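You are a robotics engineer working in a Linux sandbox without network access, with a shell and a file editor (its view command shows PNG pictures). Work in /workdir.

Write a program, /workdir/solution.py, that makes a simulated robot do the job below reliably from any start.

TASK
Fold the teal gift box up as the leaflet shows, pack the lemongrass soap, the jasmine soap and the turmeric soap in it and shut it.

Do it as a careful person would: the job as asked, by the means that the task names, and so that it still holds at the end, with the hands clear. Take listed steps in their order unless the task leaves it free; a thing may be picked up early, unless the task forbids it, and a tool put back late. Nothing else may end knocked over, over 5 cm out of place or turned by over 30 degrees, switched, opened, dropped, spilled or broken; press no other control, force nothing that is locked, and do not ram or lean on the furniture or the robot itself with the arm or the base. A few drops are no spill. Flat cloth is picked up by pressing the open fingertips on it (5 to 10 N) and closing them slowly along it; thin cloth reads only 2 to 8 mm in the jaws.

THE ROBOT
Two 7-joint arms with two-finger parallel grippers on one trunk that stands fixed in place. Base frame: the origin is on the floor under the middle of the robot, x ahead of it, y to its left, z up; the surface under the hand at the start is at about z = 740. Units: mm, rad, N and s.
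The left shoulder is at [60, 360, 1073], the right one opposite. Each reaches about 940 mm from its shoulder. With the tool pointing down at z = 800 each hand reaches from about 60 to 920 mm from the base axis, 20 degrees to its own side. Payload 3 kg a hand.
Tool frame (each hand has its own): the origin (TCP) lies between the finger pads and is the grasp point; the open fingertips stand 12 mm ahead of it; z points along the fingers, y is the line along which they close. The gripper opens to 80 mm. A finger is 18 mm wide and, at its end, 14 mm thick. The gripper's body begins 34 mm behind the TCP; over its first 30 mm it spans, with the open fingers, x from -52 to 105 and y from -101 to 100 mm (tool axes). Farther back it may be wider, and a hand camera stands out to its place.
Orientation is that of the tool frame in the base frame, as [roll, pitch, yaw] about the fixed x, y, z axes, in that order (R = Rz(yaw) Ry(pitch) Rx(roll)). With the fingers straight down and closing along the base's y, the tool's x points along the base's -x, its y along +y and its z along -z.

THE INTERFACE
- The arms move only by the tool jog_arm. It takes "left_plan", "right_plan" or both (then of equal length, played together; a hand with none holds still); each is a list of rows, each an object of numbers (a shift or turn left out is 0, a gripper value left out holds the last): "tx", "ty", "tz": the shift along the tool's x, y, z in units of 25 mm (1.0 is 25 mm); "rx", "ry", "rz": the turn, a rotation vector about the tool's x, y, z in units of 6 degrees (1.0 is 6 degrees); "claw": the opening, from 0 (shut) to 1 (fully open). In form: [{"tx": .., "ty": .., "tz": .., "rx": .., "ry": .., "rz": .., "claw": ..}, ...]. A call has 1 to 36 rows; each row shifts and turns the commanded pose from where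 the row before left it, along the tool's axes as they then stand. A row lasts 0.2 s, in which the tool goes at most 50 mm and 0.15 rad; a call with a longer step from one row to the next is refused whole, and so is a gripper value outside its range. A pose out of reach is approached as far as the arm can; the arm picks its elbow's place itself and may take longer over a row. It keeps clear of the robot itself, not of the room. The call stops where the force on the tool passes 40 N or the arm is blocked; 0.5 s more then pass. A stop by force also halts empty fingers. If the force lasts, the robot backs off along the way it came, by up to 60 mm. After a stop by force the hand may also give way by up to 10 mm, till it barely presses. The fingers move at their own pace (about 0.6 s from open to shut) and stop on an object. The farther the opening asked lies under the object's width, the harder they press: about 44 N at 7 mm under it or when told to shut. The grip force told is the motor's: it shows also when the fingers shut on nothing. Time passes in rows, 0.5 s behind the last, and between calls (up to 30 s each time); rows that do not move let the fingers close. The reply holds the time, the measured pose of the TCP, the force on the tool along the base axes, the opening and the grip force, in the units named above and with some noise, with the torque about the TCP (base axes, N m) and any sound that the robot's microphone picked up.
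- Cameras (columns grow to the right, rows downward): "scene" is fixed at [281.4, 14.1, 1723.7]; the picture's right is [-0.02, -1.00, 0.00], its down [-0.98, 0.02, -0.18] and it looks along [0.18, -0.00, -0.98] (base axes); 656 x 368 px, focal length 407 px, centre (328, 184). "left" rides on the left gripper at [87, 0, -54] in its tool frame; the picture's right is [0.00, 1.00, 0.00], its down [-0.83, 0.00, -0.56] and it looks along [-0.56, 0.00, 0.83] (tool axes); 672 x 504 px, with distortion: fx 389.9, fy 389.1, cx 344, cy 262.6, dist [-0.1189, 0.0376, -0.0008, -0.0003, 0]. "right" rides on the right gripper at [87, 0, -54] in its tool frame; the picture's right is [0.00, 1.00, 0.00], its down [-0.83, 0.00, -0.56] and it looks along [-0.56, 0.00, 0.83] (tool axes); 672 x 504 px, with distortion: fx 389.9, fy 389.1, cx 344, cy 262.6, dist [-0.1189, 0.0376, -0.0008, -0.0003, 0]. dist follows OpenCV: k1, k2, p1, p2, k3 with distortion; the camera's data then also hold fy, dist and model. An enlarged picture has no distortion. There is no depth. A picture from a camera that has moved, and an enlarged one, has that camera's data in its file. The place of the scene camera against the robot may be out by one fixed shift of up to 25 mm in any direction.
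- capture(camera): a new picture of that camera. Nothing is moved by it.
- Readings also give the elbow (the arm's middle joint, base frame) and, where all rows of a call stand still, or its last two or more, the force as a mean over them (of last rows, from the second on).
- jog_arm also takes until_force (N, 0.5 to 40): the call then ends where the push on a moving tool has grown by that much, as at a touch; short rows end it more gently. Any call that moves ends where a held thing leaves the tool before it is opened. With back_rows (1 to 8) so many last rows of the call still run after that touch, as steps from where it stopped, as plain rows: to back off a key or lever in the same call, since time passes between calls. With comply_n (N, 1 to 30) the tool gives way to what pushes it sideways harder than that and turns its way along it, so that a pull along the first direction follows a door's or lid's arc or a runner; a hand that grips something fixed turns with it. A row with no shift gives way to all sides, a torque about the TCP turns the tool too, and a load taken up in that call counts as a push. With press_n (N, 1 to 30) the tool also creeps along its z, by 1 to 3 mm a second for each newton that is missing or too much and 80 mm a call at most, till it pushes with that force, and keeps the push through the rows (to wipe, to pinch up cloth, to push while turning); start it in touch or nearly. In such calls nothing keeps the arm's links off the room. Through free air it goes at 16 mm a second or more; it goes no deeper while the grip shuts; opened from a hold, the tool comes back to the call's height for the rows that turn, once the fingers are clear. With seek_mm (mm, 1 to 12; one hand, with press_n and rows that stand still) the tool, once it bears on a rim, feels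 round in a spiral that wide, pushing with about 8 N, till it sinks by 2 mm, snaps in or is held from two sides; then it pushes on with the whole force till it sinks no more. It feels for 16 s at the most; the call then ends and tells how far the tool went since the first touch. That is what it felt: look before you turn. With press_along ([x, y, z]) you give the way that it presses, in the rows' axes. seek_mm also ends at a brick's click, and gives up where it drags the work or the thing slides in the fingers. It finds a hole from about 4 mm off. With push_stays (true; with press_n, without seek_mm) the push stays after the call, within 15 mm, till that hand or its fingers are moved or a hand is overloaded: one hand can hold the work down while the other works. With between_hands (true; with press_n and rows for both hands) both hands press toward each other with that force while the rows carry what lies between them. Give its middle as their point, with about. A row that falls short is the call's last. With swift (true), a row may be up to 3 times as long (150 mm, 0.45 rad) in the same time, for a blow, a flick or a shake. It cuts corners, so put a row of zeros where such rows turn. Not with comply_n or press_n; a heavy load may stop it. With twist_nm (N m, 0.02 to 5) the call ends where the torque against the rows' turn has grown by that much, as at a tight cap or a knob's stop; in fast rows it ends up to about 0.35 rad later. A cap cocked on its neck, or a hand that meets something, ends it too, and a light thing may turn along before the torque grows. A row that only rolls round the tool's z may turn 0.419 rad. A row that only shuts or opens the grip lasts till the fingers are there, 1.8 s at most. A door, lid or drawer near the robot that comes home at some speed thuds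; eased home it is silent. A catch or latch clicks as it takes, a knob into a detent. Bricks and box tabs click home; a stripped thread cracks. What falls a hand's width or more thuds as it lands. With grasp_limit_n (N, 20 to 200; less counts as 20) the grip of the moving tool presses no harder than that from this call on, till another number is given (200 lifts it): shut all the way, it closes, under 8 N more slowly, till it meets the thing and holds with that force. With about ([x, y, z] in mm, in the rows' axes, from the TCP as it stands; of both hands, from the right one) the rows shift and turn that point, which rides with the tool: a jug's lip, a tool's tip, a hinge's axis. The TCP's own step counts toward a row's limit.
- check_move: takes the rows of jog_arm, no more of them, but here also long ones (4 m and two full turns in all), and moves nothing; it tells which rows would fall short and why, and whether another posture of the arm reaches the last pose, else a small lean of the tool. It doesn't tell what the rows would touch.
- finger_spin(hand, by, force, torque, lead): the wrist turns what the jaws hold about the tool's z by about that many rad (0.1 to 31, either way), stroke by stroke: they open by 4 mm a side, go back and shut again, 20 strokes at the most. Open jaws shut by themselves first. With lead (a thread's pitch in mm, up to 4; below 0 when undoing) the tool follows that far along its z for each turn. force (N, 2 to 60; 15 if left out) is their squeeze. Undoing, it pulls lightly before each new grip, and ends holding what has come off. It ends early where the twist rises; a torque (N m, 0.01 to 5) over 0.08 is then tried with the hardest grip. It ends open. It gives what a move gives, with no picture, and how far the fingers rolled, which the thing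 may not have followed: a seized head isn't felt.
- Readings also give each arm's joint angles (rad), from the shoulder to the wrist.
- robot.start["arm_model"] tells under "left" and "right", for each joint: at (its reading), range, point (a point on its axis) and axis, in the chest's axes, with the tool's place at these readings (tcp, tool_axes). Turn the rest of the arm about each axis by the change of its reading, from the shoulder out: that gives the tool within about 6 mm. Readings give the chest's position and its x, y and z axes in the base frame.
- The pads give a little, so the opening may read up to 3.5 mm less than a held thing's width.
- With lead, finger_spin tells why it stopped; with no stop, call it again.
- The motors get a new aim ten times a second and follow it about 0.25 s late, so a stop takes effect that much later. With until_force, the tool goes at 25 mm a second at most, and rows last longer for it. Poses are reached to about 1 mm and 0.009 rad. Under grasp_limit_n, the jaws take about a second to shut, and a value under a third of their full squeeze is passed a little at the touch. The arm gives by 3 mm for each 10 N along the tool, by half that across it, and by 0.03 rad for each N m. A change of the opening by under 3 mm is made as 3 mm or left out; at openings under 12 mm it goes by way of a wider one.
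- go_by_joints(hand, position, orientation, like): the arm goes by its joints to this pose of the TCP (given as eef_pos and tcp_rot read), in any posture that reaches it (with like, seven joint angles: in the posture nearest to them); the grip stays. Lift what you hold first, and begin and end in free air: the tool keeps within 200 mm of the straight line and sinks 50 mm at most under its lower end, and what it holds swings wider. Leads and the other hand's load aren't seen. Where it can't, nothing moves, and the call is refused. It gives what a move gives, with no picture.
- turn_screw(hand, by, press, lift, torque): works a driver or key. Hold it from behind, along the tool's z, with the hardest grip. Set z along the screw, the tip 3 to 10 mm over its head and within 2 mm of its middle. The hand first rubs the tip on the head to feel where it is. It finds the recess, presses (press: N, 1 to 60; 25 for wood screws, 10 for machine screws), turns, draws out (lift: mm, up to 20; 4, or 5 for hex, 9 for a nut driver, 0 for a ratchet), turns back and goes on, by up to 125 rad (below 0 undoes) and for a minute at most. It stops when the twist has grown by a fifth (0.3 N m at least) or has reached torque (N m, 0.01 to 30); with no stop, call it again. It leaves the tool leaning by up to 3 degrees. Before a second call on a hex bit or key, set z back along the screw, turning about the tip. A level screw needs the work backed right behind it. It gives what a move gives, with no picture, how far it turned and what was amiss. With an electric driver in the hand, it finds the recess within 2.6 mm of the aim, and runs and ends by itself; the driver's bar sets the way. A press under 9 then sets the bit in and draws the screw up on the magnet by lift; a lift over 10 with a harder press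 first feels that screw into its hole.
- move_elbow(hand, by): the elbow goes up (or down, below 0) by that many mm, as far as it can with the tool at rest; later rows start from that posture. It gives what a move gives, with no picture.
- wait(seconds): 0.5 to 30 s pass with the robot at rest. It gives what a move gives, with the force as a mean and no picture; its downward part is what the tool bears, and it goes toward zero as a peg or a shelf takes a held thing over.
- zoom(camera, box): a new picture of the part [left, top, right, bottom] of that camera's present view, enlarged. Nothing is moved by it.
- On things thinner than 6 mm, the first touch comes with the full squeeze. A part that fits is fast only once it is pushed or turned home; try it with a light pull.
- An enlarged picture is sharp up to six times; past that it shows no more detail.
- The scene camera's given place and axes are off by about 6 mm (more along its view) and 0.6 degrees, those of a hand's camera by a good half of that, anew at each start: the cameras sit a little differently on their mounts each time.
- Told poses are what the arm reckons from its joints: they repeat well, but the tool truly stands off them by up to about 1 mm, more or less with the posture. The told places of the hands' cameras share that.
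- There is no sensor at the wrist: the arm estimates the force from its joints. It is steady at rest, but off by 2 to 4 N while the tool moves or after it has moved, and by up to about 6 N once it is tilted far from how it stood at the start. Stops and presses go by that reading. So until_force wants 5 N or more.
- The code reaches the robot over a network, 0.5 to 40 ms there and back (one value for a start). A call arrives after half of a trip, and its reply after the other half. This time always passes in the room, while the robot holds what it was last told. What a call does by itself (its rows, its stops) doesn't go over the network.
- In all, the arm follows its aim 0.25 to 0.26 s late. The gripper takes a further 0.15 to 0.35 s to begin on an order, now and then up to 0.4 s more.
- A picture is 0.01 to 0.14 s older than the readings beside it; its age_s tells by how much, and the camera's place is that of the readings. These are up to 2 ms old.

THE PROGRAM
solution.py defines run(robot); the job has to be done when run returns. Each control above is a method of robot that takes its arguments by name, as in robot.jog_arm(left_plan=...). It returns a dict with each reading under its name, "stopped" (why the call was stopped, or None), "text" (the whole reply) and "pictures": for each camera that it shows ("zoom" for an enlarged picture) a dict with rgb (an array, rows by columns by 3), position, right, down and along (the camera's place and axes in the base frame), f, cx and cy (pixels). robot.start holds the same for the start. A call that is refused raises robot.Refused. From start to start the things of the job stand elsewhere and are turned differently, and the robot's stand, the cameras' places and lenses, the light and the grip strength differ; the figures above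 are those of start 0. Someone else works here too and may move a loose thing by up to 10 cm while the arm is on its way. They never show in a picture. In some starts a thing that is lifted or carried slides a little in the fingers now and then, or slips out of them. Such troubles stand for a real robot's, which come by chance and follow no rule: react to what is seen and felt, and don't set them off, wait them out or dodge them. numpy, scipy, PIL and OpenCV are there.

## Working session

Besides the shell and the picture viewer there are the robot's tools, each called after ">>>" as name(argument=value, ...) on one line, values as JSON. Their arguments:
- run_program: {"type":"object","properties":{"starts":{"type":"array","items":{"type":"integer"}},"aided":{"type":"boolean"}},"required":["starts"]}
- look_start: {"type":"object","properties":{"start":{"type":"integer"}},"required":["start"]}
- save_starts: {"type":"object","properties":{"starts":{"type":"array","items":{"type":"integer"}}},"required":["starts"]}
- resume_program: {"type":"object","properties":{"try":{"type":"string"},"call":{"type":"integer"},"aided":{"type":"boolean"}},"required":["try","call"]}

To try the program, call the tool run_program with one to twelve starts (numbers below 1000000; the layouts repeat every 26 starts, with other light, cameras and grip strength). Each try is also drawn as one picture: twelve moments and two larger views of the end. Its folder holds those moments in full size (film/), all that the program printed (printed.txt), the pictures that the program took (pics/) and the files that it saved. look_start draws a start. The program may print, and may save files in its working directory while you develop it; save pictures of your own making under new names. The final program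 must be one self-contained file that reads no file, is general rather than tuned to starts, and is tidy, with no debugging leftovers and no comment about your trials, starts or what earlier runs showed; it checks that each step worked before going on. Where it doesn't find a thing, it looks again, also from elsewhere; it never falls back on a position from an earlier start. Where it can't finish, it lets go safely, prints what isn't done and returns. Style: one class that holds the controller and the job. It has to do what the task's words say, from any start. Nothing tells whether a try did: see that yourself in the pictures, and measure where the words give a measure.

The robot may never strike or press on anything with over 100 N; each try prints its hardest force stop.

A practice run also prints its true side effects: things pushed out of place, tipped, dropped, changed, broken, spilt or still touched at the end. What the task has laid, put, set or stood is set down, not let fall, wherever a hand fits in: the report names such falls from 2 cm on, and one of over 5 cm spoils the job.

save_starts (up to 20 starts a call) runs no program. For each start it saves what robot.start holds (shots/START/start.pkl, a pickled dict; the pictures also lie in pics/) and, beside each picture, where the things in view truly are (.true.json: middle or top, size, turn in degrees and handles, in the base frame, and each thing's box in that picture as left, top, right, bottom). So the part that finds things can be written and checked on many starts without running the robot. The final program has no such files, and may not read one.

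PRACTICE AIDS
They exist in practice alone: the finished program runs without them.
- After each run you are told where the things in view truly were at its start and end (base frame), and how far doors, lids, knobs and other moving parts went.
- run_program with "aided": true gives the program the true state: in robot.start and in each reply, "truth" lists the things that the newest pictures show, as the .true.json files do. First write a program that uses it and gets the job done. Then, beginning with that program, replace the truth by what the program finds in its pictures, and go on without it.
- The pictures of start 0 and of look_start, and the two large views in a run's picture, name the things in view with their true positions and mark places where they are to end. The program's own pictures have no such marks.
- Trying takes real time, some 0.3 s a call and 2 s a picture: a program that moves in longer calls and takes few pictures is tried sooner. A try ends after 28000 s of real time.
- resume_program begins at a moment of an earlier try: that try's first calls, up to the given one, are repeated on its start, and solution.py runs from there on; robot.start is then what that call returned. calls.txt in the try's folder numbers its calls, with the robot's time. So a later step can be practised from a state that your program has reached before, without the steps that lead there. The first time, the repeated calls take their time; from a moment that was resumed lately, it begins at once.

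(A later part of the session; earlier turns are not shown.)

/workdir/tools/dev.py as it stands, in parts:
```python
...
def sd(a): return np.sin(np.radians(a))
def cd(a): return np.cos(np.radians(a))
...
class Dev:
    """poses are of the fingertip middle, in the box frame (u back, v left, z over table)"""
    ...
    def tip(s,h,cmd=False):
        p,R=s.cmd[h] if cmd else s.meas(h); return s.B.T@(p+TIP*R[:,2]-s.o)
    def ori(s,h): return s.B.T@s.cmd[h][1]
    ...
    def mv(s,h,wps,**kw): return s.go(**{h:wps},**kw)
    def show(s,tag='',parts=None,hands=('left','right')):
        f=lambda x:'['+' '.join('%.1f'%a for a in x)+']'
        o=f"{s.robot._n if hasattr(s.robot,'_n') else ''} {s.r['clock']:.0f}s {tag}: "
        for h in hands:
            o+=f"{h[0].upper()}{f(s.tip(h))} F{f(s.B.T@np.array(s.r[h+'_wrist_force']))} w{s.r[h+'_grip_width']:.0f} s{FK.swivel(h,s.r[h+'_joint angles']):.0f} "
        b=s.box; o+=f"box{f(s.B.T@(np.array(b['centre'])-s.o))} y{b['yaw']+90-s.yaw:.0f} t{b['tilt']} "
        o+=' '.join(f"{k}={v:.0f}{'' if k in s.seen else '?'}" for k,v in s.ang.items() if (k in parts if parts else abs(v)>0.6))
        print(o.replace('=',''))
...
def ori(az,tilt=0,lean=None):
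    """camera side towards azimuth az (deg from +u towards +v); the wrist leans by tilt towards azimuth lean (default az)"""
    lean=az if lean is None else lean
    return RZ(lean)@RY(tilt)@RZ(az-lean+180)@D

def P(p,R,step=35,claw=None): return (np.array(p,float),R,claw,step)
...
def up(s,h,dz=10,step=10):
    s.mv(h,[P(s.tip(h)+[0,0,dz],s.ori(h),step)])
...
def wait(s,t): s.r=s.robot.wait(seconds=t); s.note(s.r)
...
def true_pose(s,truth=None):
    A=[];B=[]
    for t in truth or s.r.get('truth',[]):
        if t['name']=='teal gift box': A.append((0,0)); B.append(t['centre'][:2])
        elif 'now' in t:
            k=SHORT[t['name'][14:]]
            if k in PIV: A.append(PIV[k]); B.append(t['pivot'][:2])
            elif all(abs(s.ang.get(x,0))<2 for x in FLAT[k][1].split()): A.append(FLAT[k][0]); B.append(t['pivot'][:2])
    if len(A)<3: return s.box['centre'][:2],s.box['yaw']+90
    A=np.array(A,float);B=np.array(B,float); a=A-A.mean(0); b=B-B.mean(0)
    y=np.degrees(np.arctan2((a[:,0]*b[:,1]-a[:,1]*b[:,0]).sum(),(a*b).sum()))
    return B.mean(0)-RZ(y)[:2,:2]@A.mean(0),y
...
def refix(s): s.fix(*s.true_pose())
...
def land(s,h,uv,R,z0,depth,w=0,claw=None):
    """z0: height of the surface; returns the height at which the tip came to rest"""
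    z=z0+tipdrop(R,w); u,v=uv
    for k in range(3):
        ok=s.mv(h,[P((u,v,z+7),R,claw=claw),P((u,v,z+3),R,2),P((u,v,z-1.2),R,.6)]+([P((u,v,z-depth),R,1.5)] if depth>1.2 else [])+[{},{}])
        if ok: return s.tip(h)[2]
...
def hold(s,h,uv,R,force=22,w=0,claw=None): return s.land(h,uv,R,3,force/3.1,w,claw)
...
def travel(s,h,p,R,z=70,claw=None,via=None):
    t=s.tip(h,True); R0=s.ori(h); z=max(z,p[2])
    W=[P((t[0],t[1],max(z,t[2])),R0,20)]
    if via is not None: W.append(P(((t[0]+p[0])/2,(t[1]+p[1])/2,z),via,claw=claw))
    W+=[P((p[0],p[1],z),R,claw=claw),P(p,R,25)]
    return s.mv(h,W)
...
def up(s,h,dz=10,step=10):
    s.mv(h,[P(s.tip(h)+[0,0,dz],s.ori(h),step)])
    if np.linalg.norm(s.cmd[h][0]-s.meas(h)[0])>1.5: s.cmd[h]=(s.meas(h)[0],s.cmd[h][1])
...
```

>>> resume_program(try="032_start12", call=131, aided=true)

```text
start 12: the program ran to its end; ended at 468 s after 17 calls; force stops 0; side effects: none; picture: runs/033_start12/film.png
truly, at the start (base frame, mm): teal gift box middle [514.0, -57.0, 741.0], turned -76.0 degrees; lemongrass soap middle [485.0, 247.0, 752.0], turned -11.0 degrees; teal gift box inside top [515.0, -57.0, 743.0], turned -76.0 degrees; jasmine soap middle [645.0, 323.0, 752.0], turned -120.0 degrees; turmeric soap middle [412.0, -336.0, 752.0], turned -154.0 degrees; teal gift box right side middle [541.0, -170.0, 741.0], turned to 0.0 degrees (shut 90.0, open 0.0); teal gift box right back ear middle [619.0, -151.0, 741.0], turned to 0.0 degrees (shut 90.0, open 0.0); teal gift box right front ear middle [461.0, -189.0, 741.0], turned to 0.0 degrees (shut 90.0, open 0.0); teal gift box back wall middle [593.0, -38.0, 741.0], turned to -0.0 degrees (shut 90.0, open 0.0); teal gift box front wall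 middle [435.0, -76.0, 741.0], turned to -0.0 degrees (shut 90.0, open 0.0); teal gift box right lid wing middle [694.0, -123.0, 741.0], turned to 0.0 degrees (shut 90.0, open 0.0); teal gift box wall top middle [412.0, -82.0, 741.0], turned to -0.0 degrees (shut 90.0, open 0.0); teal gift box lid middle [667.0, -20.0, 741.0], turned to -0.0 degrees (shut 90.0, open 0.0); teal gift box inner wall middle [391.0, -87.0, 741.0], turned to 0.0 degrees (shut 90.0, open 0.0); teal gift box left back ear middle [565.0, 74.0, 741.0], turned to 0.0 degrees (shut 90.0, open 0.0); teal gift box left lid wing middle [644.0, 83.0, 741.0], turned to 0.0 degrees (shut 90.0, open 0.0)
truly, at the end (base frame, mm): teal gift box middle [407.0, -80.0, 742.0], turned -79.0 degrees; lemongrass soap middle [485.0, 247.0, 752.0], turned -11.0 degrees; teal gift box inside top [408.0, -80.0, 743.0], turned -79.0 degrees; jasmine soap middle [645.0, 323.0, 752.0], turned -120.0 degrees; turmeric soap middle [412.0, -336.0, 752.0], turned -154.0 degrees; teal gift box right lid wing middle [581.0, -139.0, 756.0], turned to 94.9 degrees (shut 90.0, open 0.0); teal gift box right back ear middle [480.0, -142.0, 762.0], turned to 85.1 degrees (shut 90.0, open 0.0); teal gift box right side middle [425.0, -175.0, 761.0], turned to 88.3 degrees (shut 90.0, open 0.0); teal gift box left lid wing middle [547.0, 39.0, 756.0], turned to 94.3 degrees (shut 90.0, open 0.0); teal gift box back wall middle [487.0, -65.0, 742.0], turned to -0.1 degrees (shut 90.0, open 0.0); teal gift box lid flap middle [632.0, -37.0, 742.0], turned to 1.8 degrees (shut 90.0, open 0.0); teal gift box lid middle [561.0, -50.0, 742.0], turned to 0.0 degrees (shut 90.0, open 0.0); teal gift box left back ear middle [452.0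, 5.0, 762.0], turned to 85.5 degrees (shut 90.0, open 0.0); teal gift box wall top middle [349.0, -91.0, 781.0], turned to 79.6 degrees (shut 90.0, open 0.0); teal gift box inner wall middle [353.0, -90.0, 763.0], turned to 99.2 degrees (shut 90.0, open 0.0); teal gift box front wall middle [346.0, -91.0, 761.0], turned to 89.3 degrees (shut 90.0, open 0.0)
truly, parts that move: teal gift box right side turns from 90 (shut) to 0 (open) degrees: 0 at the start, 0 to 88.3 on the way, 88.3 at the end; teal gift box right back ear turns from 90 (shut) to 0 (open) degrees: 0 at the start, 0 to 85.1 on the way, 85.1 at the end; teal gift box right front ear turns from 90 (shut) to 0 (open) degrees: 0 at the start, 0 to 0 on the way, 0 at the end; teal gift box back wall turns from 90 (shut) to 0 (open) degrees: -0 at the start, -0.1 to -0 on the way, -0.1 at the end; teal gift box front wall turns from 90 (shut) to 0 (open) degrees: -0 at the start, -0 to 89.5 on the way, 89.3 at the end; teal gift box right lid wing turns from 90 (shut) to 0 (open) degrees: 0 at the start, 0 to 94.9 on the way, 94.9 at the end; teal gift box wall top turns from 90 (shut) to 0 (open) degrees: -0 at the start, -0 to 80 on the way, 79.6 at the end; teal gift box lid turns from 90 (shut) to 0 (open) degrees: -0 at the start, -0 to 0.1 on the way, 0 at the end
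1 418s start: L[50.5 197.1 111.0] F[0.5 0.7 0.6] w0 s52 R[159.8 -198.9 109.7] F[-0.6 -0.3 0.5] w0 s58 box[-4.2 0.1 2.0] y0 t0 RW95 LS88 LBE86 LW94 RBE85 RS88 WT80 IW99
   ik [-0.58  0.92  1.06  2.2  -1.44  0.78  1.28] 0.0
9 441s lift z01.1: L[243.8 24.4 19.0] F[0.1 -0.0 0.1] w0 s65 box[-4.2 0.1 2.0] y0 t0 RW95 LS88 LBE86 LW94 RBE85 RS88 FL2 WT80 IW99
10 443s off: box[-4.2 0.1 2.0] y0 t0 RW95 LS88 LBE86 LW94 RBE85 RS88 FL2 WT80 IW99
12 458s over 165: L[202.4 24.7 8.6] F[-0.5 0.1 0.8] w0 s64 box[-4.2 0.1 2.0] y0 t0 RW95 LS88 LBE86 LW94 RBE85 RS88 FL2 WT80 IW99
13 461s rest: box[-4.2 0.1 2.0] y0 t0 RW95 LS88 LBE86 LW94 RBE85 RS88 FL2 WT80 IW99
16 468s end: L[260.2 200.7 109.5] F[0.2 -0.2 0.7] w0 s63 R[99.5 -200.3 110.4] F[-0.2 0.4 2.1] w80 s42 box[-4.2 0.1 2.0] y0 t0 RW95 LS88? LBE86 LW94 RBE85 RS88 FL2 WT80 IW99 FW89
```

```bash
cd /workdir; sed -i 's/abs(s.ang.get(x,0))<2/abs(s.ang.get(x,90))<2/' tools/dev.py
```

```text
(no output)
```

>>> resume_program(try="032_start12", call=131, aided=true)

```text
start 12: the program ran to its end; ended at 468 s after 17 calls; force stops 0; side effects: none; picture: runs/034_start12/film.png
truly, at the start (base frame, mm): teal gift box middle [514.0, -57.0, 741.0], turned -76.0 degrees; lemongrass soap middle [485.0, 247.0, 752.0], turned -11.0 degrees; teal gift box inside top [515.0, -57.0, 743.0], turned -76.0 degrees; jasmine soap middle [645.0, 323.0, 752.0], turned -120.0 degrees; turmeric soap middle [412.0, -336.0, 752.0], turned -154.0 degrees; teal gift box right side middle [541.0, -170.0, 741.0], turned to 0.0 degrees (shut 90.0, open 0.0); teal gift box right back ear middle [619.0, -151.0, 741.0], turned to 0.0 degrees (shut 90.0, open 0.0); teal gift box right front ear middle [461.0, -189.0, 741.0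], turned to 0.0 degrees (shut 90.0, open 0.0); teal gift box back wall middle [593.0, -38.0, 741.0], turned to -0.0 degrees (shut 90.0, open 0.0); teal gift box front wall middle [435.0, -76.0, 741.0], turned to -0.0 degrees (shut 90.0, open 0.0); teal gift box right lid wing middle [694.0, -123.0, 741.0], turned to 0.0 degrees (shut 90.0, open 0.0); teal gift box wall top middle [412.0, -82.0, 741.0], turned to -0.0 degrees (shut 90.0, open 0.0); teal gift box lid middle [667.0, -20.0, 741.0], turned to -0.0 degrees (shut 90.0, open 0.0); teal gift box inner wall middle [391.0, -87.0, 741.0], turned to 0.0 degrees (shut 90.0, open 0.0); teal gift box left back ear middle [565.0, 74.0, 741.0], turned to 0.0 degrees (shut 90.0, open 0.0); teal gift box left lid wing middle [644.0, 83.0, 741.0], turned to 0.0 degrees (shut 90.0, open 0.0)
truly, at the end (base frame, mm): teal gift box middle [406.0, -81.0, 742.0], turned -79.0 degrees; lemongrass soap middle [485.0, 247.0, 752.0], turned -11.0 degrees; teal gift box inside top [407.0, -80.0, 743.0], turned -79.0 degrees; jasmine soap middle [645.0, 323.0, 752.0], turned -120.0 degrees; turmeric soap middle [412.0, -336.0, 752.0], turned -154.0 degrees; teal gift box right lid wing middle [580.0, -138.0, 756.0], turned to 94.9 degrees (shut 90.0, open 0.0); teal gift box right back ear middle [479.0, -142.0, 762.0], turned to 85.1 degrees (shut 90.0, open 0.0); teal gift box right side middle [425.0, -176.0, 761.0], turned to 88.3 degrees (shut 90.0, open 0.0); teal gift box left lid wing middle [544.0, 40.0, 756.0], turned to 94.3 degrees (shut 90.0, open 0.0); teal gift box lid flap middle [630.0, -36.0, 742.0], turned to 1.5 degrees (shut 90.0, open 0.0); teal gift box back wall middle [485.0, -65.0, 742.0], turned to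 -0.1 degrees (shut 90.0, open 0.0); teal gift box lid middle [560.0, -50.0, 742.0], turned to 0.1 degrees (shut 90.0, open 0.0); teal gift box left back ear middle [450.0, 4.0, 762.0], turned to 85.5 degrees (shut 90.0, open 0.0); teal gift box wall top middle [348.0, -92.0, 781.0], turned to 79.6 degrees (shut 90.0, open 0.0); teal gift box inner wall middle [352.0, -92.0, 763.0], turned to 99.2 degrees (shut 90.0, open 0.0); teal gift box front wall middle [345.0, -93.0, 761.0], turned to 89.3 degrees (shut 90.0, open 0.0)
truly, parts that move: teal gift box right side turns from 90 (shut) to 0 (open) degrees: 0 at the start, 0 to 88.3 on the way, 88.3 at the end; teal gift box right back ear turns from 90 (shut) to 0 (open) degrees: 0 at the start, 0 to 85.1 on the way, 85.1 at the end; teal gift box right front ear turns from 90 (shut) to 0 (open) degrees: 0 at the start, 0 to 0 on the way, 0 at the end; teal gift box back wall turns from 90 (shut) to 0 (open) degrees: -0 at the start, -0.2 to -0 on the way, -0.1 at the end; teal gift box front wall turns from 90 (shut) to 0 (open) degrees: -0 at the start, -0 to 89.3 on the way, 89.3 at the end; teal gift box right lid wing turns from 90 (shut) to 0 (open) degrees: 0 at the start, 0 to 94.9 on the way, 94.9 at the end; teal gift box wall top turns from 90 (shut) to 0 (open) degrees: -0 at the start, -0 to 79.6 on the way, 79.6 at the end; teal gift box lid turns from 90 (shut) to 0 (open) degrees: -0 at the start, -0 to 0.2 on the way, 0.1 at the end
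1 418s start: L[54.7 197.0 111.0] F[0.5 0.7 0.6] w0 s52 R[164.2 -198.9 109.7] F[-0.6 -0.3 0.5] w0 s58 box[0.1 -0.0 2.0] y0 t0 RW95 LS88 LBE86 LW94 RBE85 RS88 WT80 IW99
   ik [-0.59  0.92  1.07  2.21 -1.45  0.78  1.29] 0.0
9 440s lift z01.2: L[243.2 24.6 18.8] F[-0.3 0.4 0.0] w0 s64 box[-1.1 -0.8 2.0] y0 t0 RW95 LS88 LBE86 LW94 RBE85 RS88 FL2 WT80 IW99
10 442s off: box[-1.1 -0.8 2.0] y0 t0 RW95 LS88 LBE86 LW94 RBE85 RS88 FL2 WT80 IW99
12 457s over 165: L[202.7 24.4 9.0] F[-0.8 0.1 0.7] w0 s64 box[-1.1 -0.8 2.0] y0 t0 RW95 LS88 LBE86 LW94 RBE85 RS88 FL2 WT80 IW99
13 460s rest: box[-1.1 -0.8 2.0] y0 t0 RW95 LS88 LBE86 LW94 RBE85 RS88 FL2 WT80 IW99
16 468s end: L[259.8 199.9 109.1] F[-0.4 -0.3 0.5] w0 s63 R[99.6 -200.6 109.2] F[-0.9 0.2 0.5] w80 s42 box[-1.1 -0.8 2.0] y0 t0 RW95 LS88? LBE86 LW94 RBE85 RS88 FL2 WT80 IW99 FW89
```

```bash
cd /workdir; grep -n "" runs/034_start12/calls.txt | sed -n 132,142p; cat > solution.py <<'E'
import sys; sys.path.insert(0,'/workdir/tools')
from dev import *
def run(robot):
    d=Dev(robot); d.ang.update(FW=89); d.refix(); d.show('start',parts=('FL',))
    d.cmd['right']=(d.cmd['right'][0]-[0,0,7],d.cmd['right'][1])
    h='left'; R=ori(0); L=29.5; z0=d.tip(h)[2]; T=8.8; H=213.5
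    pt=lambda a,z,st=6:P((H+a+T,24,z),R,st)
    d.up(h,3,3); d.mv(h,[pt(L+5,z0+.3),{}]); 
    sh=lambda t:d.show(t,hands=(h,),parts=('FL',))
    d.mv(h,[pt(L-2,z0+.3,2),{}]); sh('-2')
    d.mv(h,[pt(L-4,z0+.3,2),{}]); sh('-4')
    d.wait(2); sh('w')
    e=d.tip(h)[0]-T-L; H=e
    def arc(a,pre,below): return pt((L-pre)*cd(a)+1.5*sd(a),max(z0+.3,z0+1.5+(L-pre)*sd(a)-1.5*cd(a)-below))
    d.mv(h,[arc(0,3,0)]+[arc(a,3+a/20,a/20) for a in (5,10)]); sh('10')
    d.mv(h,[arc(a,3+a/20,a/20) for a in (15,20)]); sh('20')
    d.mv(h,[arc(a,3+a/20,a/20) for a in (25,30)]); sh('30')
    d.mv(h,[arc(a,3+a/20,a/20) for a in (35,40)]); sh('40')
E
```

```text
132:132 421.3 s jog_arm
133:133 425.0 s jog_arm
134:134 425.9 s go_by_joints
135:135 429.6 s jog_arm
136:136 431.8 s jog_arm
137:137 433.6 s jog_arm
138:138 436.5 s jog_arm
139:139 440.5 s jog_arm
140:140 442.4 s jog_arm
141:141 448.8 s jog_arm
142:142 457.3 s wait
```

>>> resume_program(try="034_start12", call=138, aided=true)

```text
start 12: the program ran to its end; ended at 447 s after 9 calls; force stops 0; side effects: gift box lid is still touched; picture: runs/035_start12/film.png
truly, at the start (base frame, mm): teal gift box middle [514.0, -57.0, 741.0], turned -76.0 degrees; lemongrass soap middle [485.0, 247.0, 752.0], turned -11.0 degrees; teal gift box inside top [515.0, -57.0, 743.0], turned -76.0 degrees; jasmine soap middle [645.0, 323.0, 752.0], turned -120.0 degrees; turmeric soap middle [412.0, -336.0, 752.0], turned -154.0 degrees; teal gift box right side middle [541.0, -170.0, 741.0], turned to 0.0 degrees (shut 90.0, open 0.0); teal gift box right back ear middle [619.0, -151.0, 741.0], turned to 0.0 degrees (shut 90.0, open 0.0); teal gift box right front ear middle [461.0, -189.0, 741.0], turned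 to 0.0 degrees (shut 90.0, open 0.0); teal gift box back wall middle [593.0, -38.0, 741.0], turned to -0.0 degrees (shut 90.0, open 0.0); teal gift box front wall middle [435.0, -76.0, 741.0], turned to -0.0 degrees (shut 90.0, open 0.0); teal gift box right lid wing middle [694.0, -123.0, 741.0], turned to 0.0 degrees (shut 90.0, open 0.0); teal gift box wall top middle [412.0, -82.0, 741.0], turned to -0.0 degrees (shut 90.0, open 0.0); teal gift box lid middle [667.0, -20.0, 741.0], turned to -0.0 degrees (shut 90.0, open 0.0); teal gift box inner wall middle [391.0, -87.0, 741.0], turned to 0.0 degrees (shut 90.0, open 0.0); teal gift box left back ear middle [565.0, 74.0, 741.0], turned to 0.0 degrees (shut 90.0, open 0.0); teal gift box left lid wing middle [644.0, 83.0, 741.0], turned to 0.0 degrees (shut 90.0, open 0.0)
truly, at the end (base frame, mm): teal gift box middle [406.0, -81.0, 742.0], turned -79.0 degrees; lemongrass soap middle [485.0, 247.0, 752.0], turned -11.0 degrees; teal gift box inside top [408.0, -80.0, 743.0], turned -79.0 degrees; turmeric soap middle [412.0, -336.0, 752.0], turned -154.0 degrees; teal gift box lid flap middle [630.0, -36.0, 742.0], turned to 1.5 degrees (shut 90.0, open 0.0); teal gift box back wall middle [486.0, -65.0, 741.0], turned to -0.1 degrees (shut 90.0, open 0.0); teal gift box lid middle [560.0, -50.0, 741.0], turned to 0.1 degrees (shut 90.0, open 0.0); teal gift box right back ear middle [479.0, -142.0, 761.0], turned to 85.1 degrees (shut 90.0, open 0.0); teal gift box right lid wing middle [580.0, -139.0, 756.0], turned to 94.9 degrees (shut 90.0, open 0.0); teal gift box left lid wing middle [545.0, 40.0, 756.0], turned to 94.3 degrees (shut 90.0, open 0.0); teal gift box left back ear middle [450.0, 4.0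, 762.0], turned to 85.5 degrees (shut 90.0, open 0.0); teal gift box right side middle [425.0, -176.0, 761.0], turned to 88.3 degrees (shut 90.0, open 0.0); teal gift box left side middle [387.0, 14.0, 761.0], turned to 88.3 degrees (shut 90.0, open 0.0); teal gift box inner wall middle [352.0, -91.0, 763.0], turned to 99.2 degrees (shut 90.0, open 0.0); teal gift box wall top middle [348.0, -92.0, 781.0], turned to 79.6 degrees (shut 90.0, open 0.0); teal gift box front wall middle [345.0, -93.0, 761.0], turned to 89.3 degrees (shut 90.0, open 0.0)
truly, parts that move: teal gift box right side turns from 90 (shut) to 0 (open) degrees: 0 at the start, 0 to 88.3 on the way, 88.3 at the end; teal gift box right back ear turns from 90 (shut) to 0 (open) degrees: 0 at the start, 0 to 85.1 on the way, 85.1 at the end; teal gift box right front ear turns from 90 (shut) to 0 (open) degrees: 0 at the start, 0 to 0 on the way, 0 at the end; teal gift box back wall turns from 90 (shut) to 0 (open) degrees: -0 at the start, -0.1 to -0 on the way, -0.1 at the end; teal gift box front wall turns from 90 (shut) to 0 (open) degrees: -0 at the start, -0 to 89.3 on the way, 89.3 at the end; teal gift box right lid wing turns from 90 (shut) to 0 (open) degrees: 0 at the start, 0 to 94.9 on the way, 94.9 at the end; teal gift box wall top turns from 90 (shut) to 0 (open) degrees: -0 at the start, -0 to 79.6 on the way, 79.6 at the end; teal gift box lid turns from 90 (shut) to 0 (open) degrees: -0 at the start, -0 to 0.7 on the way, 0.1 at the end
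1 436s start: L[258.0 24.5 1.0] F[-0.5 2.1 4.5] w0 s65 R[116.5 -23.9 4.2] F[-2.9 -2.5 19.7] w80 s42 box[0.1 -0.0 2.0] y0 t0 FL0
4 440s -2: L[253.2 25.0 3.0] F[8.8 0.6 0.6] w0 s65 box[-0.9 0.2 2.0] y0 t0 FL1
5 441s -4: L[252.5 25.9 3.0] F[10.7 0.4 0.7] w0 s65 box[-1.1 -0.8 2.0] y0 t0 FL1
6 443s w: L[252.5 25.9 3.0] F[10.4 0.6 0.6] w0 s65 box[-1.1 -0.8 2.0] y0 t0 FL1
7 444s 10: L[252.5 25.2 6.2] F[8.7 1.0 0.2] w0 s65 box[-1.1 -0.8 2.0] y0 t0 FL4
8 445s 20: L[247.2 23.9 9.2] F[-0.2 0.2 0.9] w0 s64 box[-1.1 -0.8 2.0] y0 t0 FL2
9 446s 30: L[245.2 24.5 12.4] F[0.2 0.8 1.6] w0 s64 box[-1.1 -0.8 2.0] y0 t0 FL2
10 447s 40: L[242.5 24.1 15.5] F[0.3 0.9 1.3] w0 s64 box[-1.1 -0.8 2.0] y0 t0 FL2
```

```bash
cd /workdir; cat > solution.py <<'E'
import sys; sys.path.insert(0,'/workdir/tools')
from dev import *
def run(robot):
    d=Dev(robot); d.ang.update(FW=89); d.refix(); d.show('start',parts=('FL',))
    d.cmd['right']=(d.cmd['right'][0]-[0,0,7],d.cmd['right'][1])
    h='left'; R=ori(0); L=29.5; T=8.8; H=213.5
    pt=lambda a,z,st=6:P((H+a+T,24,z),R,st)
    sh=lambda t:(d.show(t,hands=(h,),parts=('FL',)),print('       cmd',d.tip(h,True).round(1)))
    z0=d.land(h,(H+L+6+T,24),R,0,1.2); sh('landed')
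    d.mv(h,[pt(L-4,z0-2,2),{}]); sh('-4')
    H=d.tip(h)[0]-T-L; off=d.tip(h,True)-d.tip(h)
    def arc(a): return pt(L*cd(a)+1.5*sd(a)+off[0]*(1-a/120),z0+off[2]*(1-a/120)+L*sd(a)+1.5*(1-cd(a))-a/15)
    d.mv(h,[arc(a) for a in (5,10)]); sh('10')
    d.mv(h,[arc(a) for a in (15,20)]); sh('20')
    d.mv(h,[arc(a) for a in (25,30)]); sh('30')
    d.mv(h,[arc(a) for a in (35,40)]); sh('40')
    d.mv(h,[pt(L+5,d.tip(h)[2]-4),pt(L+5,z0+1.5),{}]); sh('off'); grab=21; final=165
    def arc2(a):
        if a<=90: return pt(L*cd(a)+1.5*sd(a)-2.5*cd(a)**2,max(z0+1.5,1.5+L*sd(a)-1.5*cd(a)-(L-grab)))
        return pt(grab*cd(a)+1.5*sd(a),1.5+grab*sd(a)-1.5*cd(a))
    d.mv(h,[arc2(a) for a in np.arange(15,final,6)]+[arc2(final),{},{}]); d.wait(8); sh('over')
    d.mv(h,[arc2(a) for a in np.arange(final,90,-12)]+[pt(16,grab+2,8),pt(20,60,15)]); sh('rest')
    d.travel('left',(260,200,110),ori(0)); d.up('right',10,3); d.travel('right',(100,-200,110),ori(180)); d.show('end')
E
```

```text
(no output)
```

>>> resume_program(try="034_start12", call=137, aided=true)

```text
start 12: the program ran to its end; ended at 469 s after 13 calls; force stops 0; side effects: none; picture: runs/036_start12/film.png
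truly, at the start (base frame, mm): teal gift box middle [514.0, -57.0, 741.0], turned -76.0 degrees; lemongrass soap middle [485.0, 247.0, 752.0], turned -11.0 degrees; teal gift box inside top [515.0, -57.0, 743.0], turned -76.0 degrees; jasmine soap middle [645.0, 323.0, 752.0], turned -120.0 degrees; turmeric soap middle [412.0, -336.0, 752.0], turned -154.0 degrees; teal gift box right side middle [541.0, -170.0, 741.0], turned to 0.0 degrees (shut 90.0, open 0.0); teal gift box right back ear middle [619.0, -151.0, 741.0], turned to 0.0 degrees (shut 90.0, open 0.0); teal gift box right front ear middle [461.0, -189.0, 741.0], turned to 0.0 degrees (shut 90.0, open 0.0); teal gift box back wall middle [593.0, -38.0, 741.0], turned to -0.0 degrees (shut 90.0, open 0.0); teal gift box front wall middle [435.0, -76.0, 741.0], turned to -0.0 degrees (shut 90.0, open 0.0); teal gift box right lid wing middle [694.0, -123.0, 741.0], turned to 0.0 degrees (shut 90.0, open 0.0); teal gift box wall top middle [412.0, -82.0, 741.0], turned to -0.0 degrees (shut 90.0, open 0.0); teal gift box lid middle [667.0, -20.0, 741.0], turned to -0.0 degrees (shut 90.0, open 0.0); teal gift box inner wall middle [391.0, -87.0, 741.0], turned to 0.0 degrees (shut 90.0, open 0.0); teal gift box left back ear middle [565.0, 74.0, 741.0], turned to 0.0 degrees (shut 90.0, open 0.0); teal gift box left lid wing middle [644.0, 83.0, 741.0], turned to 0.0 degrees (shut 90.0, open 0.0)
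truly, at the end (base frame, mm): teal gift box middle [406.0, -81.0, 742.0], turned -79.0 degrees; lemongrass soap middle [485.0, 247.0, 752.0], turned -11.0 degrees; teal gift box inside top [407.0, -80.0, 743.0], turned -79.0 degrees; jasmine soap middle [645.0, 323.0, 752.0], turned -120.0 degrees; turmeric soap middle [412.0, -336.0, 752.0], turned -154.0 degrees; teal gift box right lid wing middle [580.0, -138.0, 756.0], turned to 94.9 degrees (shut 90.0, open 0.0); teal gift box right back ear middle [479.0, -142.0, 762.0], turned to 85.1 degrees (shut 90.0, open 0.0); teal gift box right side middle [425.0, -176.0, 761.0], turned to 88.3 degrees (shut 90.0, open 0.0); teal gift box left lid wing middle [544.0, 40.0, 756.0], turned to 94.3 degrees (shut 90.0, open 0.0); teal gift box lid flap middle [630.0, -36.0, 742.0], turned to 1.5 degrees (shut 90.0, open 0.0); teal gift box back wall middle [485.0, -65.0, 742.0], turned to -0.1 degrees (shut 90.0, open 0.0); teal gift box lid middle [560.0, -50.0, 742.0], turned to 0.1 degrees (shut 90.0, open 0.0); teal gift box left back ear middle [450.0, 4.0, 762.0], turned to 85.5 degrees (shut 90.0, open 0.0); teal gift box wall top middle [348.0, -92.0, 781.0], turned to 79.6 degrees (shut 90.0, open 0.0); teal gift box inner wall middle [352.0, -91.0, 763.0], turned to 99.2 degrees (shut 90.0, open 0.0); teal gift box front wall middle [345.0, -93.0, 761.0], turned to 89.3 degrees (shut 90.0, open 0.0)
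truly, parts that move: teal gift box right side turns from 90 (shut) to 0 (open) degrees: 0 at the start, 0 to 88.3 on the way, 88.3 at the end; teal gift box right back ear turns from 90 (shut) to 0 (open) degrees: 0 at the start, 0 to 85.1 on the way, 85.1 at the end; teal gift box right front ear turns from 90 (shut) to 0 (open) degrees: 0 at the start, 0 to 0 on the way, 0 at the end; teal gift box back wall turns from 90 (shut) to 0 (open) degrees: -0 at the start, -0.1 to -0 on the way, -0.1 at the end; teal gift box front wall turns from 90 (shut) to 0 (open) degrees: -0 at the start, -0 to 89.3 on the way, 89.3 at the end; teal gift box right lid wing turns from 90 (shut) to 0 (open) degrees: 0 at the start, 0 to 94.9 on the way, 94.9 at the end; teal gift box wall top turns from 90 (shut) to 0 (open) degrees: -0 at the start, -0 to 79.6 on the way, 79.6 at the end; teal gift box lid turns from 90 (shut) to 0 (open) degrees: -0 at the start, -0 to 2.3 on the way, 0.1 at the end
1 434s start: L[257.9 24.7 9.4] F[-0.5 -0.6 0.5] w0 s66 R[116.5 -24.1 4.0] F[-3.0 -2.5 19.6] w80 s42 box[0.1 -0.0 2.0] y0 t0 FL0
2 436s landed: L[257.1 24.2 0.8] F[-3.0 1.6 3.8] w0 s65 box[0.1 -0.0 2.0] y0 t0 FL0
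       cmd [257.8  24.   -1.2]
3 438s -4: L[252.9 25.3 1.2] F[10.8 0.5 2.6] w0 s65 box[-1.1 -0.8 2.0] y0 t0 FL-0
       cmd [247.8  24.   -1.2]
4 439s 10: L[252.4 25.7 3.3] F[11.1 1.1 -1.1] w0 s65 box[-1.1 -0.8 2.0] y0 t0 FL3
       cmd [248.   24.    3.1]
5 440s 20: L[252.1 25.8 8.4] F[10.7 0.8 -1.4] w0 s64 box[-1.1 -0.8 2.0] y0 t0 FL3
       cmd [247.4  24.    7.6]
6 441s 30: L[245.8 24.3 12.4] F[0.0 0.0 1.1] w0 s64 box[-1.1 -0.8 2.0] y0 t0 FL2
       cmd [245.9  24.   12. ]
7 442s 40: L[243.6 23.9 16.3] F[-0.5 -0.0 0.1] w0 s64 box[-1.1 -0.8 2.0] y0 t0 FL2
       cmd [243.5  24.   15.8]
8 444s off: L[257.5 24.2 3.0] F[-0.5 1.2 2.2] w0 s65 box[-1.1 -0.8 2.0] y0 t0 FL2
       cmd [257.9  24.    2.3]
10 459s over: L[203.0 24.3 8.5] F[0.4 0.0 1.2] w0 s65 box[-2.0 -0.6 2.0] y0 t0 FL2
       cmd [203.5  24.    8.4]
11 462s rest: L[242.7 24.2 60.4] F[1.2 0.5 -0.2] w0 s65 box[-2.0 -0.6 2.0] y0 t0 FL2
       cmd [243.4  24.   60. ]
14 469s end: L[259.7 199.7 110.6] F[0.1 -0.3 1.8] w0 s63 R[99.1 -200.4 109.9] F[-0.4 -0.1 0.9] w80 s42 box[-1.1 -0.8 2.0] y0 t0 FL2 RBE85 RW95 LBE86 LW94 RS88 LS88? IW99 WT80 FW89
```

```bash
cd /workdir; cat > solution.py <<'E'
import sys; sys.path.insert(0,'/workdir/tools')
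from dev import *
def run(robot):
    d=Dev(robot); d.ang.update(FW=89); d.refix(); d.show('start',parts=('FL',))
    d.travel('right',(136,-24,20),ori(180),z=45,claw=80); d.hold('right',(136,-24),ori(180),26)
    h='left'; R=ori(0); L=29.5; T=8.8; H=213.5; V=30
    pt=lambda a,z,st=6,lean=0:P((H+a+T*cd(lean),V,z-T*sd(lean)),ori(0,lean),st)
    sh=lambda t:(d.show(t,hands=(h,),parts=('FL','LID')))
    d.travel(h,(258,V,12),R,z=110,claw=0)
    z0=d.land(h,(H+L+6+T,V),R,0,1.2); sh('landed')
    d.mv(h,[pt(L-4,z0-2,2),{}]); sh('-4')
    H=d.tip(h)[0]-T-L; off=d.tip(h,True)-d.tip(h)
    def arc(a): return pt(L*cd(a)+1.5*sd(a)+off[0]*(1-a/120),z0+off[2]*(1-a/120)+L*sd(a)+1.5*(1-cd(a))-a/15)
    d.mv(h,[arc(a) for a in (5,10)]); sh('10')
    d.mv(h,[arc(a) for a in (15,20)]); sh('20')
    d.mv(h,[arc(a) for a in (25,30)]); sh('30')
    d.mv(h,[arc(a) for a in (35,40)]); sh('40')
    d.mv(h,[pt(L+5,d.tip(h)[2]-4),pt(L+5,z0+1.5),{}]); sh('off'); grab=21; final=168
    def arc2(a):
        if a<=90: return pt(L*cd(a)+1.5*sd(a)-2.5*cd(a)**2,max(z0+1.5,1.5+L*sd(a)-1.5*cd(a)-(L-grab)))
        return pt(grab*cd(a)+1.5*sd(a),1.5+grab*sd(a)-1.5*cd(a),lean=min(12,(a-90)/3))
    d.mv(h,[arc2(a) for a in np.arange(15,final,6)]+[arc2(final),{},{}]); d.wait(8); sh('over')
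    d.mv(h,[arc2(a) for a in np.arange(final,90,-12)]+[pt(16,grab+2,8),pt(20,60,15)]); sh('rest')
    d.travel('left',(260,200,110),ori(0)); d.up('right',10,3); d.travel('right',(100,-200,110),ori(180)); d.show('end')
E
```

```text
(no output)
```

>>> resume_program(try="034_start12", call=134, aided=true)

```text
start 12: the program crashed; ended at 445 s after 10 calls; force stops 0; side effects: gift box lid is still touched; picture: runs/037_start12/film.png
truly, at the start (base frame, mm): teal gift box middle [514.0, -57.0, 741.0], turned -76.0 degrees; lemongrass soap middle [485.0, 247.0, 752.0], turned -11.0 degrees; teal gift box inside top [515.0, -57.0, 743.0], turned -76.0 degrees; jasmine soap middle [645.0, 323.0, 752.0], turned -120.0 degrees; turmeric soap middle [412.0, -336.0, 752.0], turned -154.0 degrees; teal gift box right side middle [541.0, -170.0, 741.0], turned to 0.0 degrees (shut 90.0, open 0.0); teal gift box right back ear middle [619.0, -151.0, 741.0], turned to 0.0 degrees (shut 90.0, open 0.0); teal gift box right front ear middle [461.0, -189.0, 741.0], turned to 0.0 degrees (shut 90.0, open 0.0); teal gift box back wall middle [593.0, -38.0, 741.0], turned to -0.0 degrees (shut 90.0, open 0.0); teal gift box front wall middle [435.0, -76.0, 741.0], turned to -0.0 degrees (shut 90.0, open 0.0); teal gift box right lid wing middle [694.0, -123.0, 741.0], turned to 0.0 degrees (shut 90.0, open 0.0); teal gift box wall top middle [412.0, -82.0, 741.0], turned to -0.0 degrees (shut 90.0, open 0.0); teal gift box lid middle [667.0, -20.0, 741.0], turned to -0.0 degrees (shut 90.0, open 0.0); teal gift box inner wall middle [391.0, -87.0, 741.0], turned to 0.0 degrees (shut 90.0, open 0.0); teal gift box left back ear middle [565.0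, 74.0, 741.0], turned to 0.0 degrees (shut 90.0, open 0.0); teal gift box left lid wing middle [644.0, 83.0, 741.0], turned to 0.0 degrees (shut 90.0, open 0.0)
truly, at the end (base frame, mm): teal gift box middle [406.0, -80.0, 742.0], turned -79.0 degrees; lemongrass soap middle [485.0, 247.0, 752.0], turned -11.0 degrees; teal gift box inside top [408.0, -80.0, 743.0], turned -79.0 degrees; turmeric soap middle [412.0, -336.0, 752.0], turned -154.0 degrees; teal gift box lid middle [561.0, -50.0, 741.0], turned to 0.0 degrees (shut 90.0, open 0.0); teal gift box lid flap middle [631.0, -36.0, 742.0], turned to 1.5 degrees (shut 90.0, open 0.0); teal gift box back wall middle [486.0, -65.0, 741.0], turned to -0.0 degrees (shut 90.0, open 0.0); teal gift box right lid wing middle [581.0, -138.0, 756.0], turned to 94.9 degrees (shut 90.0, open 0.0); teal gift box right back ear middle [480.0, -142.0, 761.0], turned to 85.1 degrees (shut 90.0, open 0.0); teal gift box left lid wing middle [545.0, 40.0, 756.0], turned to 94.3 degrees (shut 90.0, open 0.0); teal gift box left back ear middle [450.0, 5.0, 762.0], turned to 85.5 degrees (shut 90.0, open 0.0); teal gift box right side middle [425.0, -176.0, 761.0], turned to 88.3 degrees (shut 90.0, open 0.0); teal gift box left side middle [387.0, 15.0, 761.0], turned to 88.3 degrees (shut 90.0, open 0.0); teal gift box inner wall middle [353.0, -91.0, 763.0], turned to 99.2 degrees (shut 90.0, open 0.0); teal gift box wall top middle [349.0, -92.0, 781.0], turned to 79.6 degrees (shut 90.0, open 0.0); teal gift box front wall middle [346.0, -93.0, 761.0], turned to 89.3 degrees (shut 90.0, open 0.0)
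truly, parts that move: teal gift box right side turns from 90 (shut) to 0 (open) degrees: 0 at the start, 0 to 88.3 on the way, 88.3 at the end; teal gift box right back ear turns from 90 (shut) to 0 (open) degrees: 0 at the start, 0 to 85.1 on the way, 85.1 at the end; teal gift box right front ear turns from 90 (shut) to 0 (open) degrees: 0 at the start, 0 to 0 on the way, 0 at the end; teal gift box back wall turns from 90 (shut) to 0 (open) degrees: -0 at the start, -0.1 to -0 on the way, -0 at the end; teal gift box front wall turns from 90 (shut) to 0 (open) degrees: -0 at the start, -0 to 89.3 on the way, 89.3 at the end; teal gift box right lid wing turns from 90 (shut) to 0 (open) degrees: 0 at the start, 0 to 94.9 on the way, 94.9 at the end; teal gift box wall top turns from 90 (shut) to 0 (open) degrees: -0 at the start, -0 to 79.6 on the way, 79.6 at the end; teal gift box lid turns from 90 (shut) to 0 (open) degrees: -0 at the start, -0 to 0.1 on the way, 0 at the end
1 426s start: L[200.0 200.4 110.0] F[0.5 -0.4 1.3] w0 s62 R[116.0 -23.5 45.0] F[-1.7 0.4 0.8] w80 s42 box[0.1 -0.0 2.0] y0 t0 FL0
5 437s landed: L[257.3 30.3 0.9] F[-2.2 2.4 5.1] w0 s65 box[0.1 -0.0 2.0] y0 t0 LID0 FL0
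6 439s -4: L[253.5 31.2 1.1] F[11.2 0.8 5.0] w0 s65 box[0.1 -0.0 2.0] y0 t0 LID0 FL0
7 440s 10: L[252.9 31.9 3.3] F[9.8 0.8 0.1] w0 s65 box[-1.1 -0.8 2.0] y0 t0 LID0 FL4
8 441s 20: L[247.1 30.7 8.3] F[0.6 1.1 1.1] w0 s65 box[-1.1 -0.8 2.0] y0 t0 LID0 FL2
9 442s 30: L[246.0 30.5 12.2] F[0.2 0.2 -0.6] w0 s64 box[-1.1 -0.8 2.0] y0 t0 LID0 FL2
10 443s 40: L[244.4 30.2 15.9] F[-0.6 0.4 0.7] w0 s64 box[-1.1 -0.8 2.0] y0 t0 LID0 FL2
11 444s off: L[258.2 30.1 2.5] F[-0.3 1.4 1.4] w0 s66 box[-0.9 0.2 2.0] y0 t0 LID0 FL2
   CLEARANCE hands -3 l7/bump floor 14 fin
collision
```

```bash
cd /workdir; cat > solution.py <<'E'
import sys; sys.path.insert(0,'/workdir/tools')
from dev import *
def run(robot):
    d=Dev(robot); d.ang.update(FW=89); d.refix(); d.show('start',parts=('FL',))
    d.cmd['right']=(d.cmd['right'][0]-[0,0,8],d.cmd['right'][1])
    h='left'; L=29.5; V=30
    sh=lambda t:(d.show(t,hands=(h,),parts=()),print('      ',d.ang['FL'],d.ang['LID']))
    for R,T in ((ori(0),8.8),(ori(90),13.5)):
        H=213.5
        pt=lambda a,z,st=6:P((H+a+T,V,z),R,st)
        d.travel(h,(H+L+6+T,V,12),R,z=20,claw=0)
        z0=d.land(h,(H+L+6+T,V),R,0,1.2); sh('landed')
        d.mv(h,[pt(L-4,z0-1.5,2),{}]); sh('-4')
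        for dz in (1,2.5,4,6): d.mv(h,[pt(L-4,z0-1.5+dz,2)]); sh('up%.1f'%dz)
        d.mv(h,[pt(L+6,z0+6,6)]); sh('off')
E
```

```text
(no output)
```

>>> resume_program(try="037_start12", call=137, aided=true)

```text
start 12: the program crashed; ended at 444 s after 8 calls; force stops 0; side effects: gift box lid is still touched; picture: runs/038_start12/film.png
truly, at the start (base frame, mm): teal gift box middle [514.0, -57.0, 741.0], turned -76.0 degrees; lemongrass soap middle [485.0, 247.0, 752.0], turned -11.0 degrees; teal gift box inside top [515.0, -57.0, 743.0], turned -76.0 degrees; jasmine soap middle [645.0, 323.0, 752.0], turned -120.0 degrees; turmeric soap middle [412.0, -336.0, 752.0], turned -154.0 degrees; teal gift box right side middle [541.0, -170.0, 741.0], turned to 0.0 degrees (shut 90.0, open 0.0); teal gift box right back ear middle [619.0, -151.0, 741.0], turned to 0.0 degrees (shut 90.0, open 0.0); teal gift box right front ear middle [461.0, -189.0, 741.0], turned to 0.0 degrees (shut 90.0, open 0.0); teal gift box back wall middle [593.0, -38.0, 741.0], turned to -0.0 degrees (shut 90.0, open 0.0); teal gift box front wall middle [435.0, -76.0, 741.0], turned to -0.0 degrees (shut 90.0, open 0.0); teal gift box right lid wing middle [694.0, -123.0, 741.0], turned to 0.0 degrees (shut 90.0, open 0.0); teal gift box wall top middle [412.0, -82.0, 741.0], turned to -0.0 degrees (shut 90.0, open 0.0); teal gift box lid middle [667.0, -20.0, 741.0], turned to -0.0 degrees (shut 90.0, open 0.0); teal gift box inner wall middle [391.0, -87.0, 741.0], turned to 0.0 degrees (shut 90.0, open 0.0); teal gift box left back ear middle [565.0, 74.0, 741.0], turned to 0.0 degrees (shut 90.0, open 0.0); teal gift box left lid wing middle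 [644.0, 83.0, 741.0], turned to 0.0 degrees (shut 90.0, open 0.0)
truly, at the end (base frame, mm): teal gift box middle [406.0, -81.0, 742.0], turned -79.0 degrees; lemongrass soap middle [485.0, 247.0, 752.0], turned -11.0 degrees; teal gift box inside top [408.0, -80.0, 743.0], turned -79.0 degrees; turmeric soap middle [412.0, -336.0, 752.0], turned -154.0 degrees; teal gift box lid middle [560.0, -50.0, 741.0], turned to 0.0 degrees (shut 90.0, open 0.0); teal gift box lid flap middle [631.0, -36.0, 742.0], turned to 1.6 degrees (shut 90.0, open 0.0); teal gift box back wall middle [486.0, -65.0, 741.0], turned to -0.0 degrees (shut 90.0, open 0.0); teal gift box right lid wing middle [581.0, -138.0, 756.0], turned to 94.9 degrees (shut 90.0, open 0.0); teal gift box right back ear middle [480.0, -142.0, 761.0], turned to 85.1 degrees (shut 90.0, open 0.0); teal gift box left lid wing middle [545.0, 40.0, 756.0], turned to 94.3 degrees (shut 90.0, open 0.0); teal gift box left back ear middle [450.0, 5.0, 762.0], turned to 85.5 degrees (shut 90.0, open 0.0); teal gift box right side middle [425.0, -176.0, 761.0], turned to 88.3 degrees (shut 90.0, open 0.0); teal gift box left side middle [387.0, 15.0, 761.0], turned to 88.3 degrees (shut 90.0, open 0.0); teal gift box inner wall middle [353.0, -91.0, 763.0], turned to 99.2 degrees (shut 90.0, open 0.0); teal gift box wall top middle [349.0, -92.0, 781.0], turned to 79.6 degrees (shut 90.0, open 0.0); teal gift box front wall middle [346.0, -93.0, 761.0], turned to 89.3 degrees (shut 90.0, open 0.0)
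truly, parts that move: teal gift box right side turns from 90 (shut) to 0 (open) degrees: 0 at the start, 0 to 88.3 on the way, 88.3 at the end; teal gift box right back ear turns from 90 (shut) to 0 (open) degrees: 0 at the start, 0 to 85.1 on the way, 85.1 at the end; teal gift box right front ear turns from 90 (shut) to 0 (open) degrees: 0 at the start, 0 to 0 on the way, 0 at the end; teal gift box back wall turns from 90 (shut) to 0 (open) degrees: -0 at the start, -0.1 to -0 on the way, -0 at the end; teal gift box front wall turns from 90 (shut) to 0 (open) degrees: -0 at the start, -0 to 89.3 on the way, 89.3 at the end; teal gift box right lid wing turns from 90 (shut) to 0 (open) degrees: 0 at the start, 0 to 94.9 on the way, 94.9 at the end; teal gift box wall top turns from 90 (shut) to 0 (open) degrees: -0 at the start, -0 to 79.6 on the way, 79.6 at the end; teal gift box lid turns from 90 (shut) to 0 (open) degrees: -0 at the start, -0 to 0.1 on the way, 0 at the end
1 434s start: L[257.2 29.7 11.1] F[1.3 0.4 1.4] w0 s66 R[135.9 -24.5 2.6] F[-6.0 -3.8 20.3] w80 s47 box[-0.0 -0.1 2.0] y0 t0 FL0
3 438s landed: L[258.6 29.9 1.0] F[0.7 1.1 3.5] w0 s65 box[-0.0 -0.1 2.0] y0 t0 RW95 RBE85 LW94 LBE86 RS88 LS88 IW99 WT80 FW89?
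       0.1 0.1
4 440s -4: L[252.9 31.7 1.0] F[11.0 -0.5 1.4] w0 s64 box[-1.2 -0.9 2.0] y0 t0 RW95 RBE85 LW94 LBE86 RS88 LS88 IW99 WT80 FW89?
       0.1 0.0
5 441s up1.0: L[252.7 31.9 1.3] F[11.6 -0.1 -0.3] w0 s64 box[-1.2 -0.9 2.0] y0 t0 FL1 RW95 RBE85 LW94 LBE86 RS88 LS88 IW99 WT80 FW89?
       0.7 0.0
6 442s up2.5: L[252.8 32.1 2.3] F[10.7 1.8 -1.4] w0 s64 box[-1.2 -0.9 2.0] y0 t0 FL2 RW95 RBE85 LW94 LBE86 RS88 LS88 IW99 WT80 FW89?
       2.3 0.0
7 442s up4.0: L[252.6 32.1 3.2] F[10.8 1.9 -1.4] w0 s64 box[-1.2 -0.9 2.0] y0 t0 FL4 RW95 RBE85 LW94 LBE86 RS88 LS88 IW99 WT80 FW89?
       4.1 0.0
8 443s up6.0: L[247.1 29.8 6.3] F[0.4 0.7 1.6] w0 s64 box[-1.2 -0.9 2.0] y0 t0 FL2 RW95 RBE85 LW94 LBE86 RS88 LS88 IW99 WT80 FW89?
       1.6 0.0
9 444s off: L[258.3 30.1 8.0] F[-0.4 0.9 1.5] w0 s66 box[-1.2 -0.9 2.0] y0 t0 FL2 RW95 RBE85 LW94 LBE86 RS88 LS88 IW99 WT80 FW89?
       1.6 0.0
   CLEARANCE hands -5 body/l7 floor 14 fin
collision
```

```bash
cd /workdir; cat >> tools/dev.py <<'E'
def flat_fold(s,h,H,n,L,R,final,secs,grab=27,T=13.5,K=()):
    H=np.array(H,float); n=np.array(n,float)
    pt=lambda a,z,st=6: P((*(H+n*(a+T)),z),R,st)
    sh=lambda t:s.show(t,hands=(h,),parts=K)
    s.travel(h,pt(L+6,10)[0],R,claw=0)
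    z0=s.land(h,H+n*(L+6+T),R,0,1.2)
    s.mv(h,[pt(L-3.5,z0-1.5,2),{}]); sh('touch z0=%.1f'%z0)
    e=(s.tip(h)[:2]-H)@n-T-L; H=H+n*e; off=s.tip(h,True)-s.tip(h); on=off[:2]@n; print('     edge',round(e,1),'off',off.round(1))
    def arc(a): return pt(L*cd(a)+1.5*sd(a)+on*(1-a/120),z0+off[2]*(1-a/120)+L*sd(a)+1.5*(1-cd(a))-a/15)
    s.mv(h,[arc(a) for a in np.arange(4,41,4)]+[{}]); sh('lift')
    s.mv(h,[pt(L+5,s.tip(h)[2]-4),pt(L+5,z0+1.5),{}]); sh('off')
    def arc2(a):
        if a<=90: return pt(L*cd(a)+1.5*sd(a)-2.5*cd(a)**2,max(z0+1.5,1.5+L*sd(a)-1.5*cd(a)-(L-grab)))
        return pt(grab*cd(a)+1.5*sd(a),1.5+grab*sd(a)-1.5*cd(a))
    s.mv(h,[arc2(a) for a in np.arange(15,final,6)]+[arc2(final),{},{}])
    if secs: s.wait(secs)
    sh('over %d'%final)
    s.mv(h,[arc2(a) for a in np.arange(final,90,-12)]+[pt(16,grab+2,8),pt(20,60,15)]); sh('rest')
Dev.flat_fold=flat_fold
E
cat > solution.py <<'E'
import sys; sys.path.insert(0,'/workdir/tools')
from dev import *
def run(robot):
    d=Dev(robot); d.ang.update(FW=89); d.refix(); d.show('start',parts=('FL',))
    HL=ori(90,8)
    d.travel('left',(125,50,20),HL,claw=80); d.hold('left',(125,50),HL,26)
    d.flat_fold('right',(213.5,-26),(1,0),29.5,ori(-90),170,8,grab=21,K=('FL','LID'))
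    d.up('left',10,3); d.travel('left',(60,200,110),HL); d.travel('right',(150,-200,110),ori(-90)); d.show('end')
E
```

```text
(no output)
```

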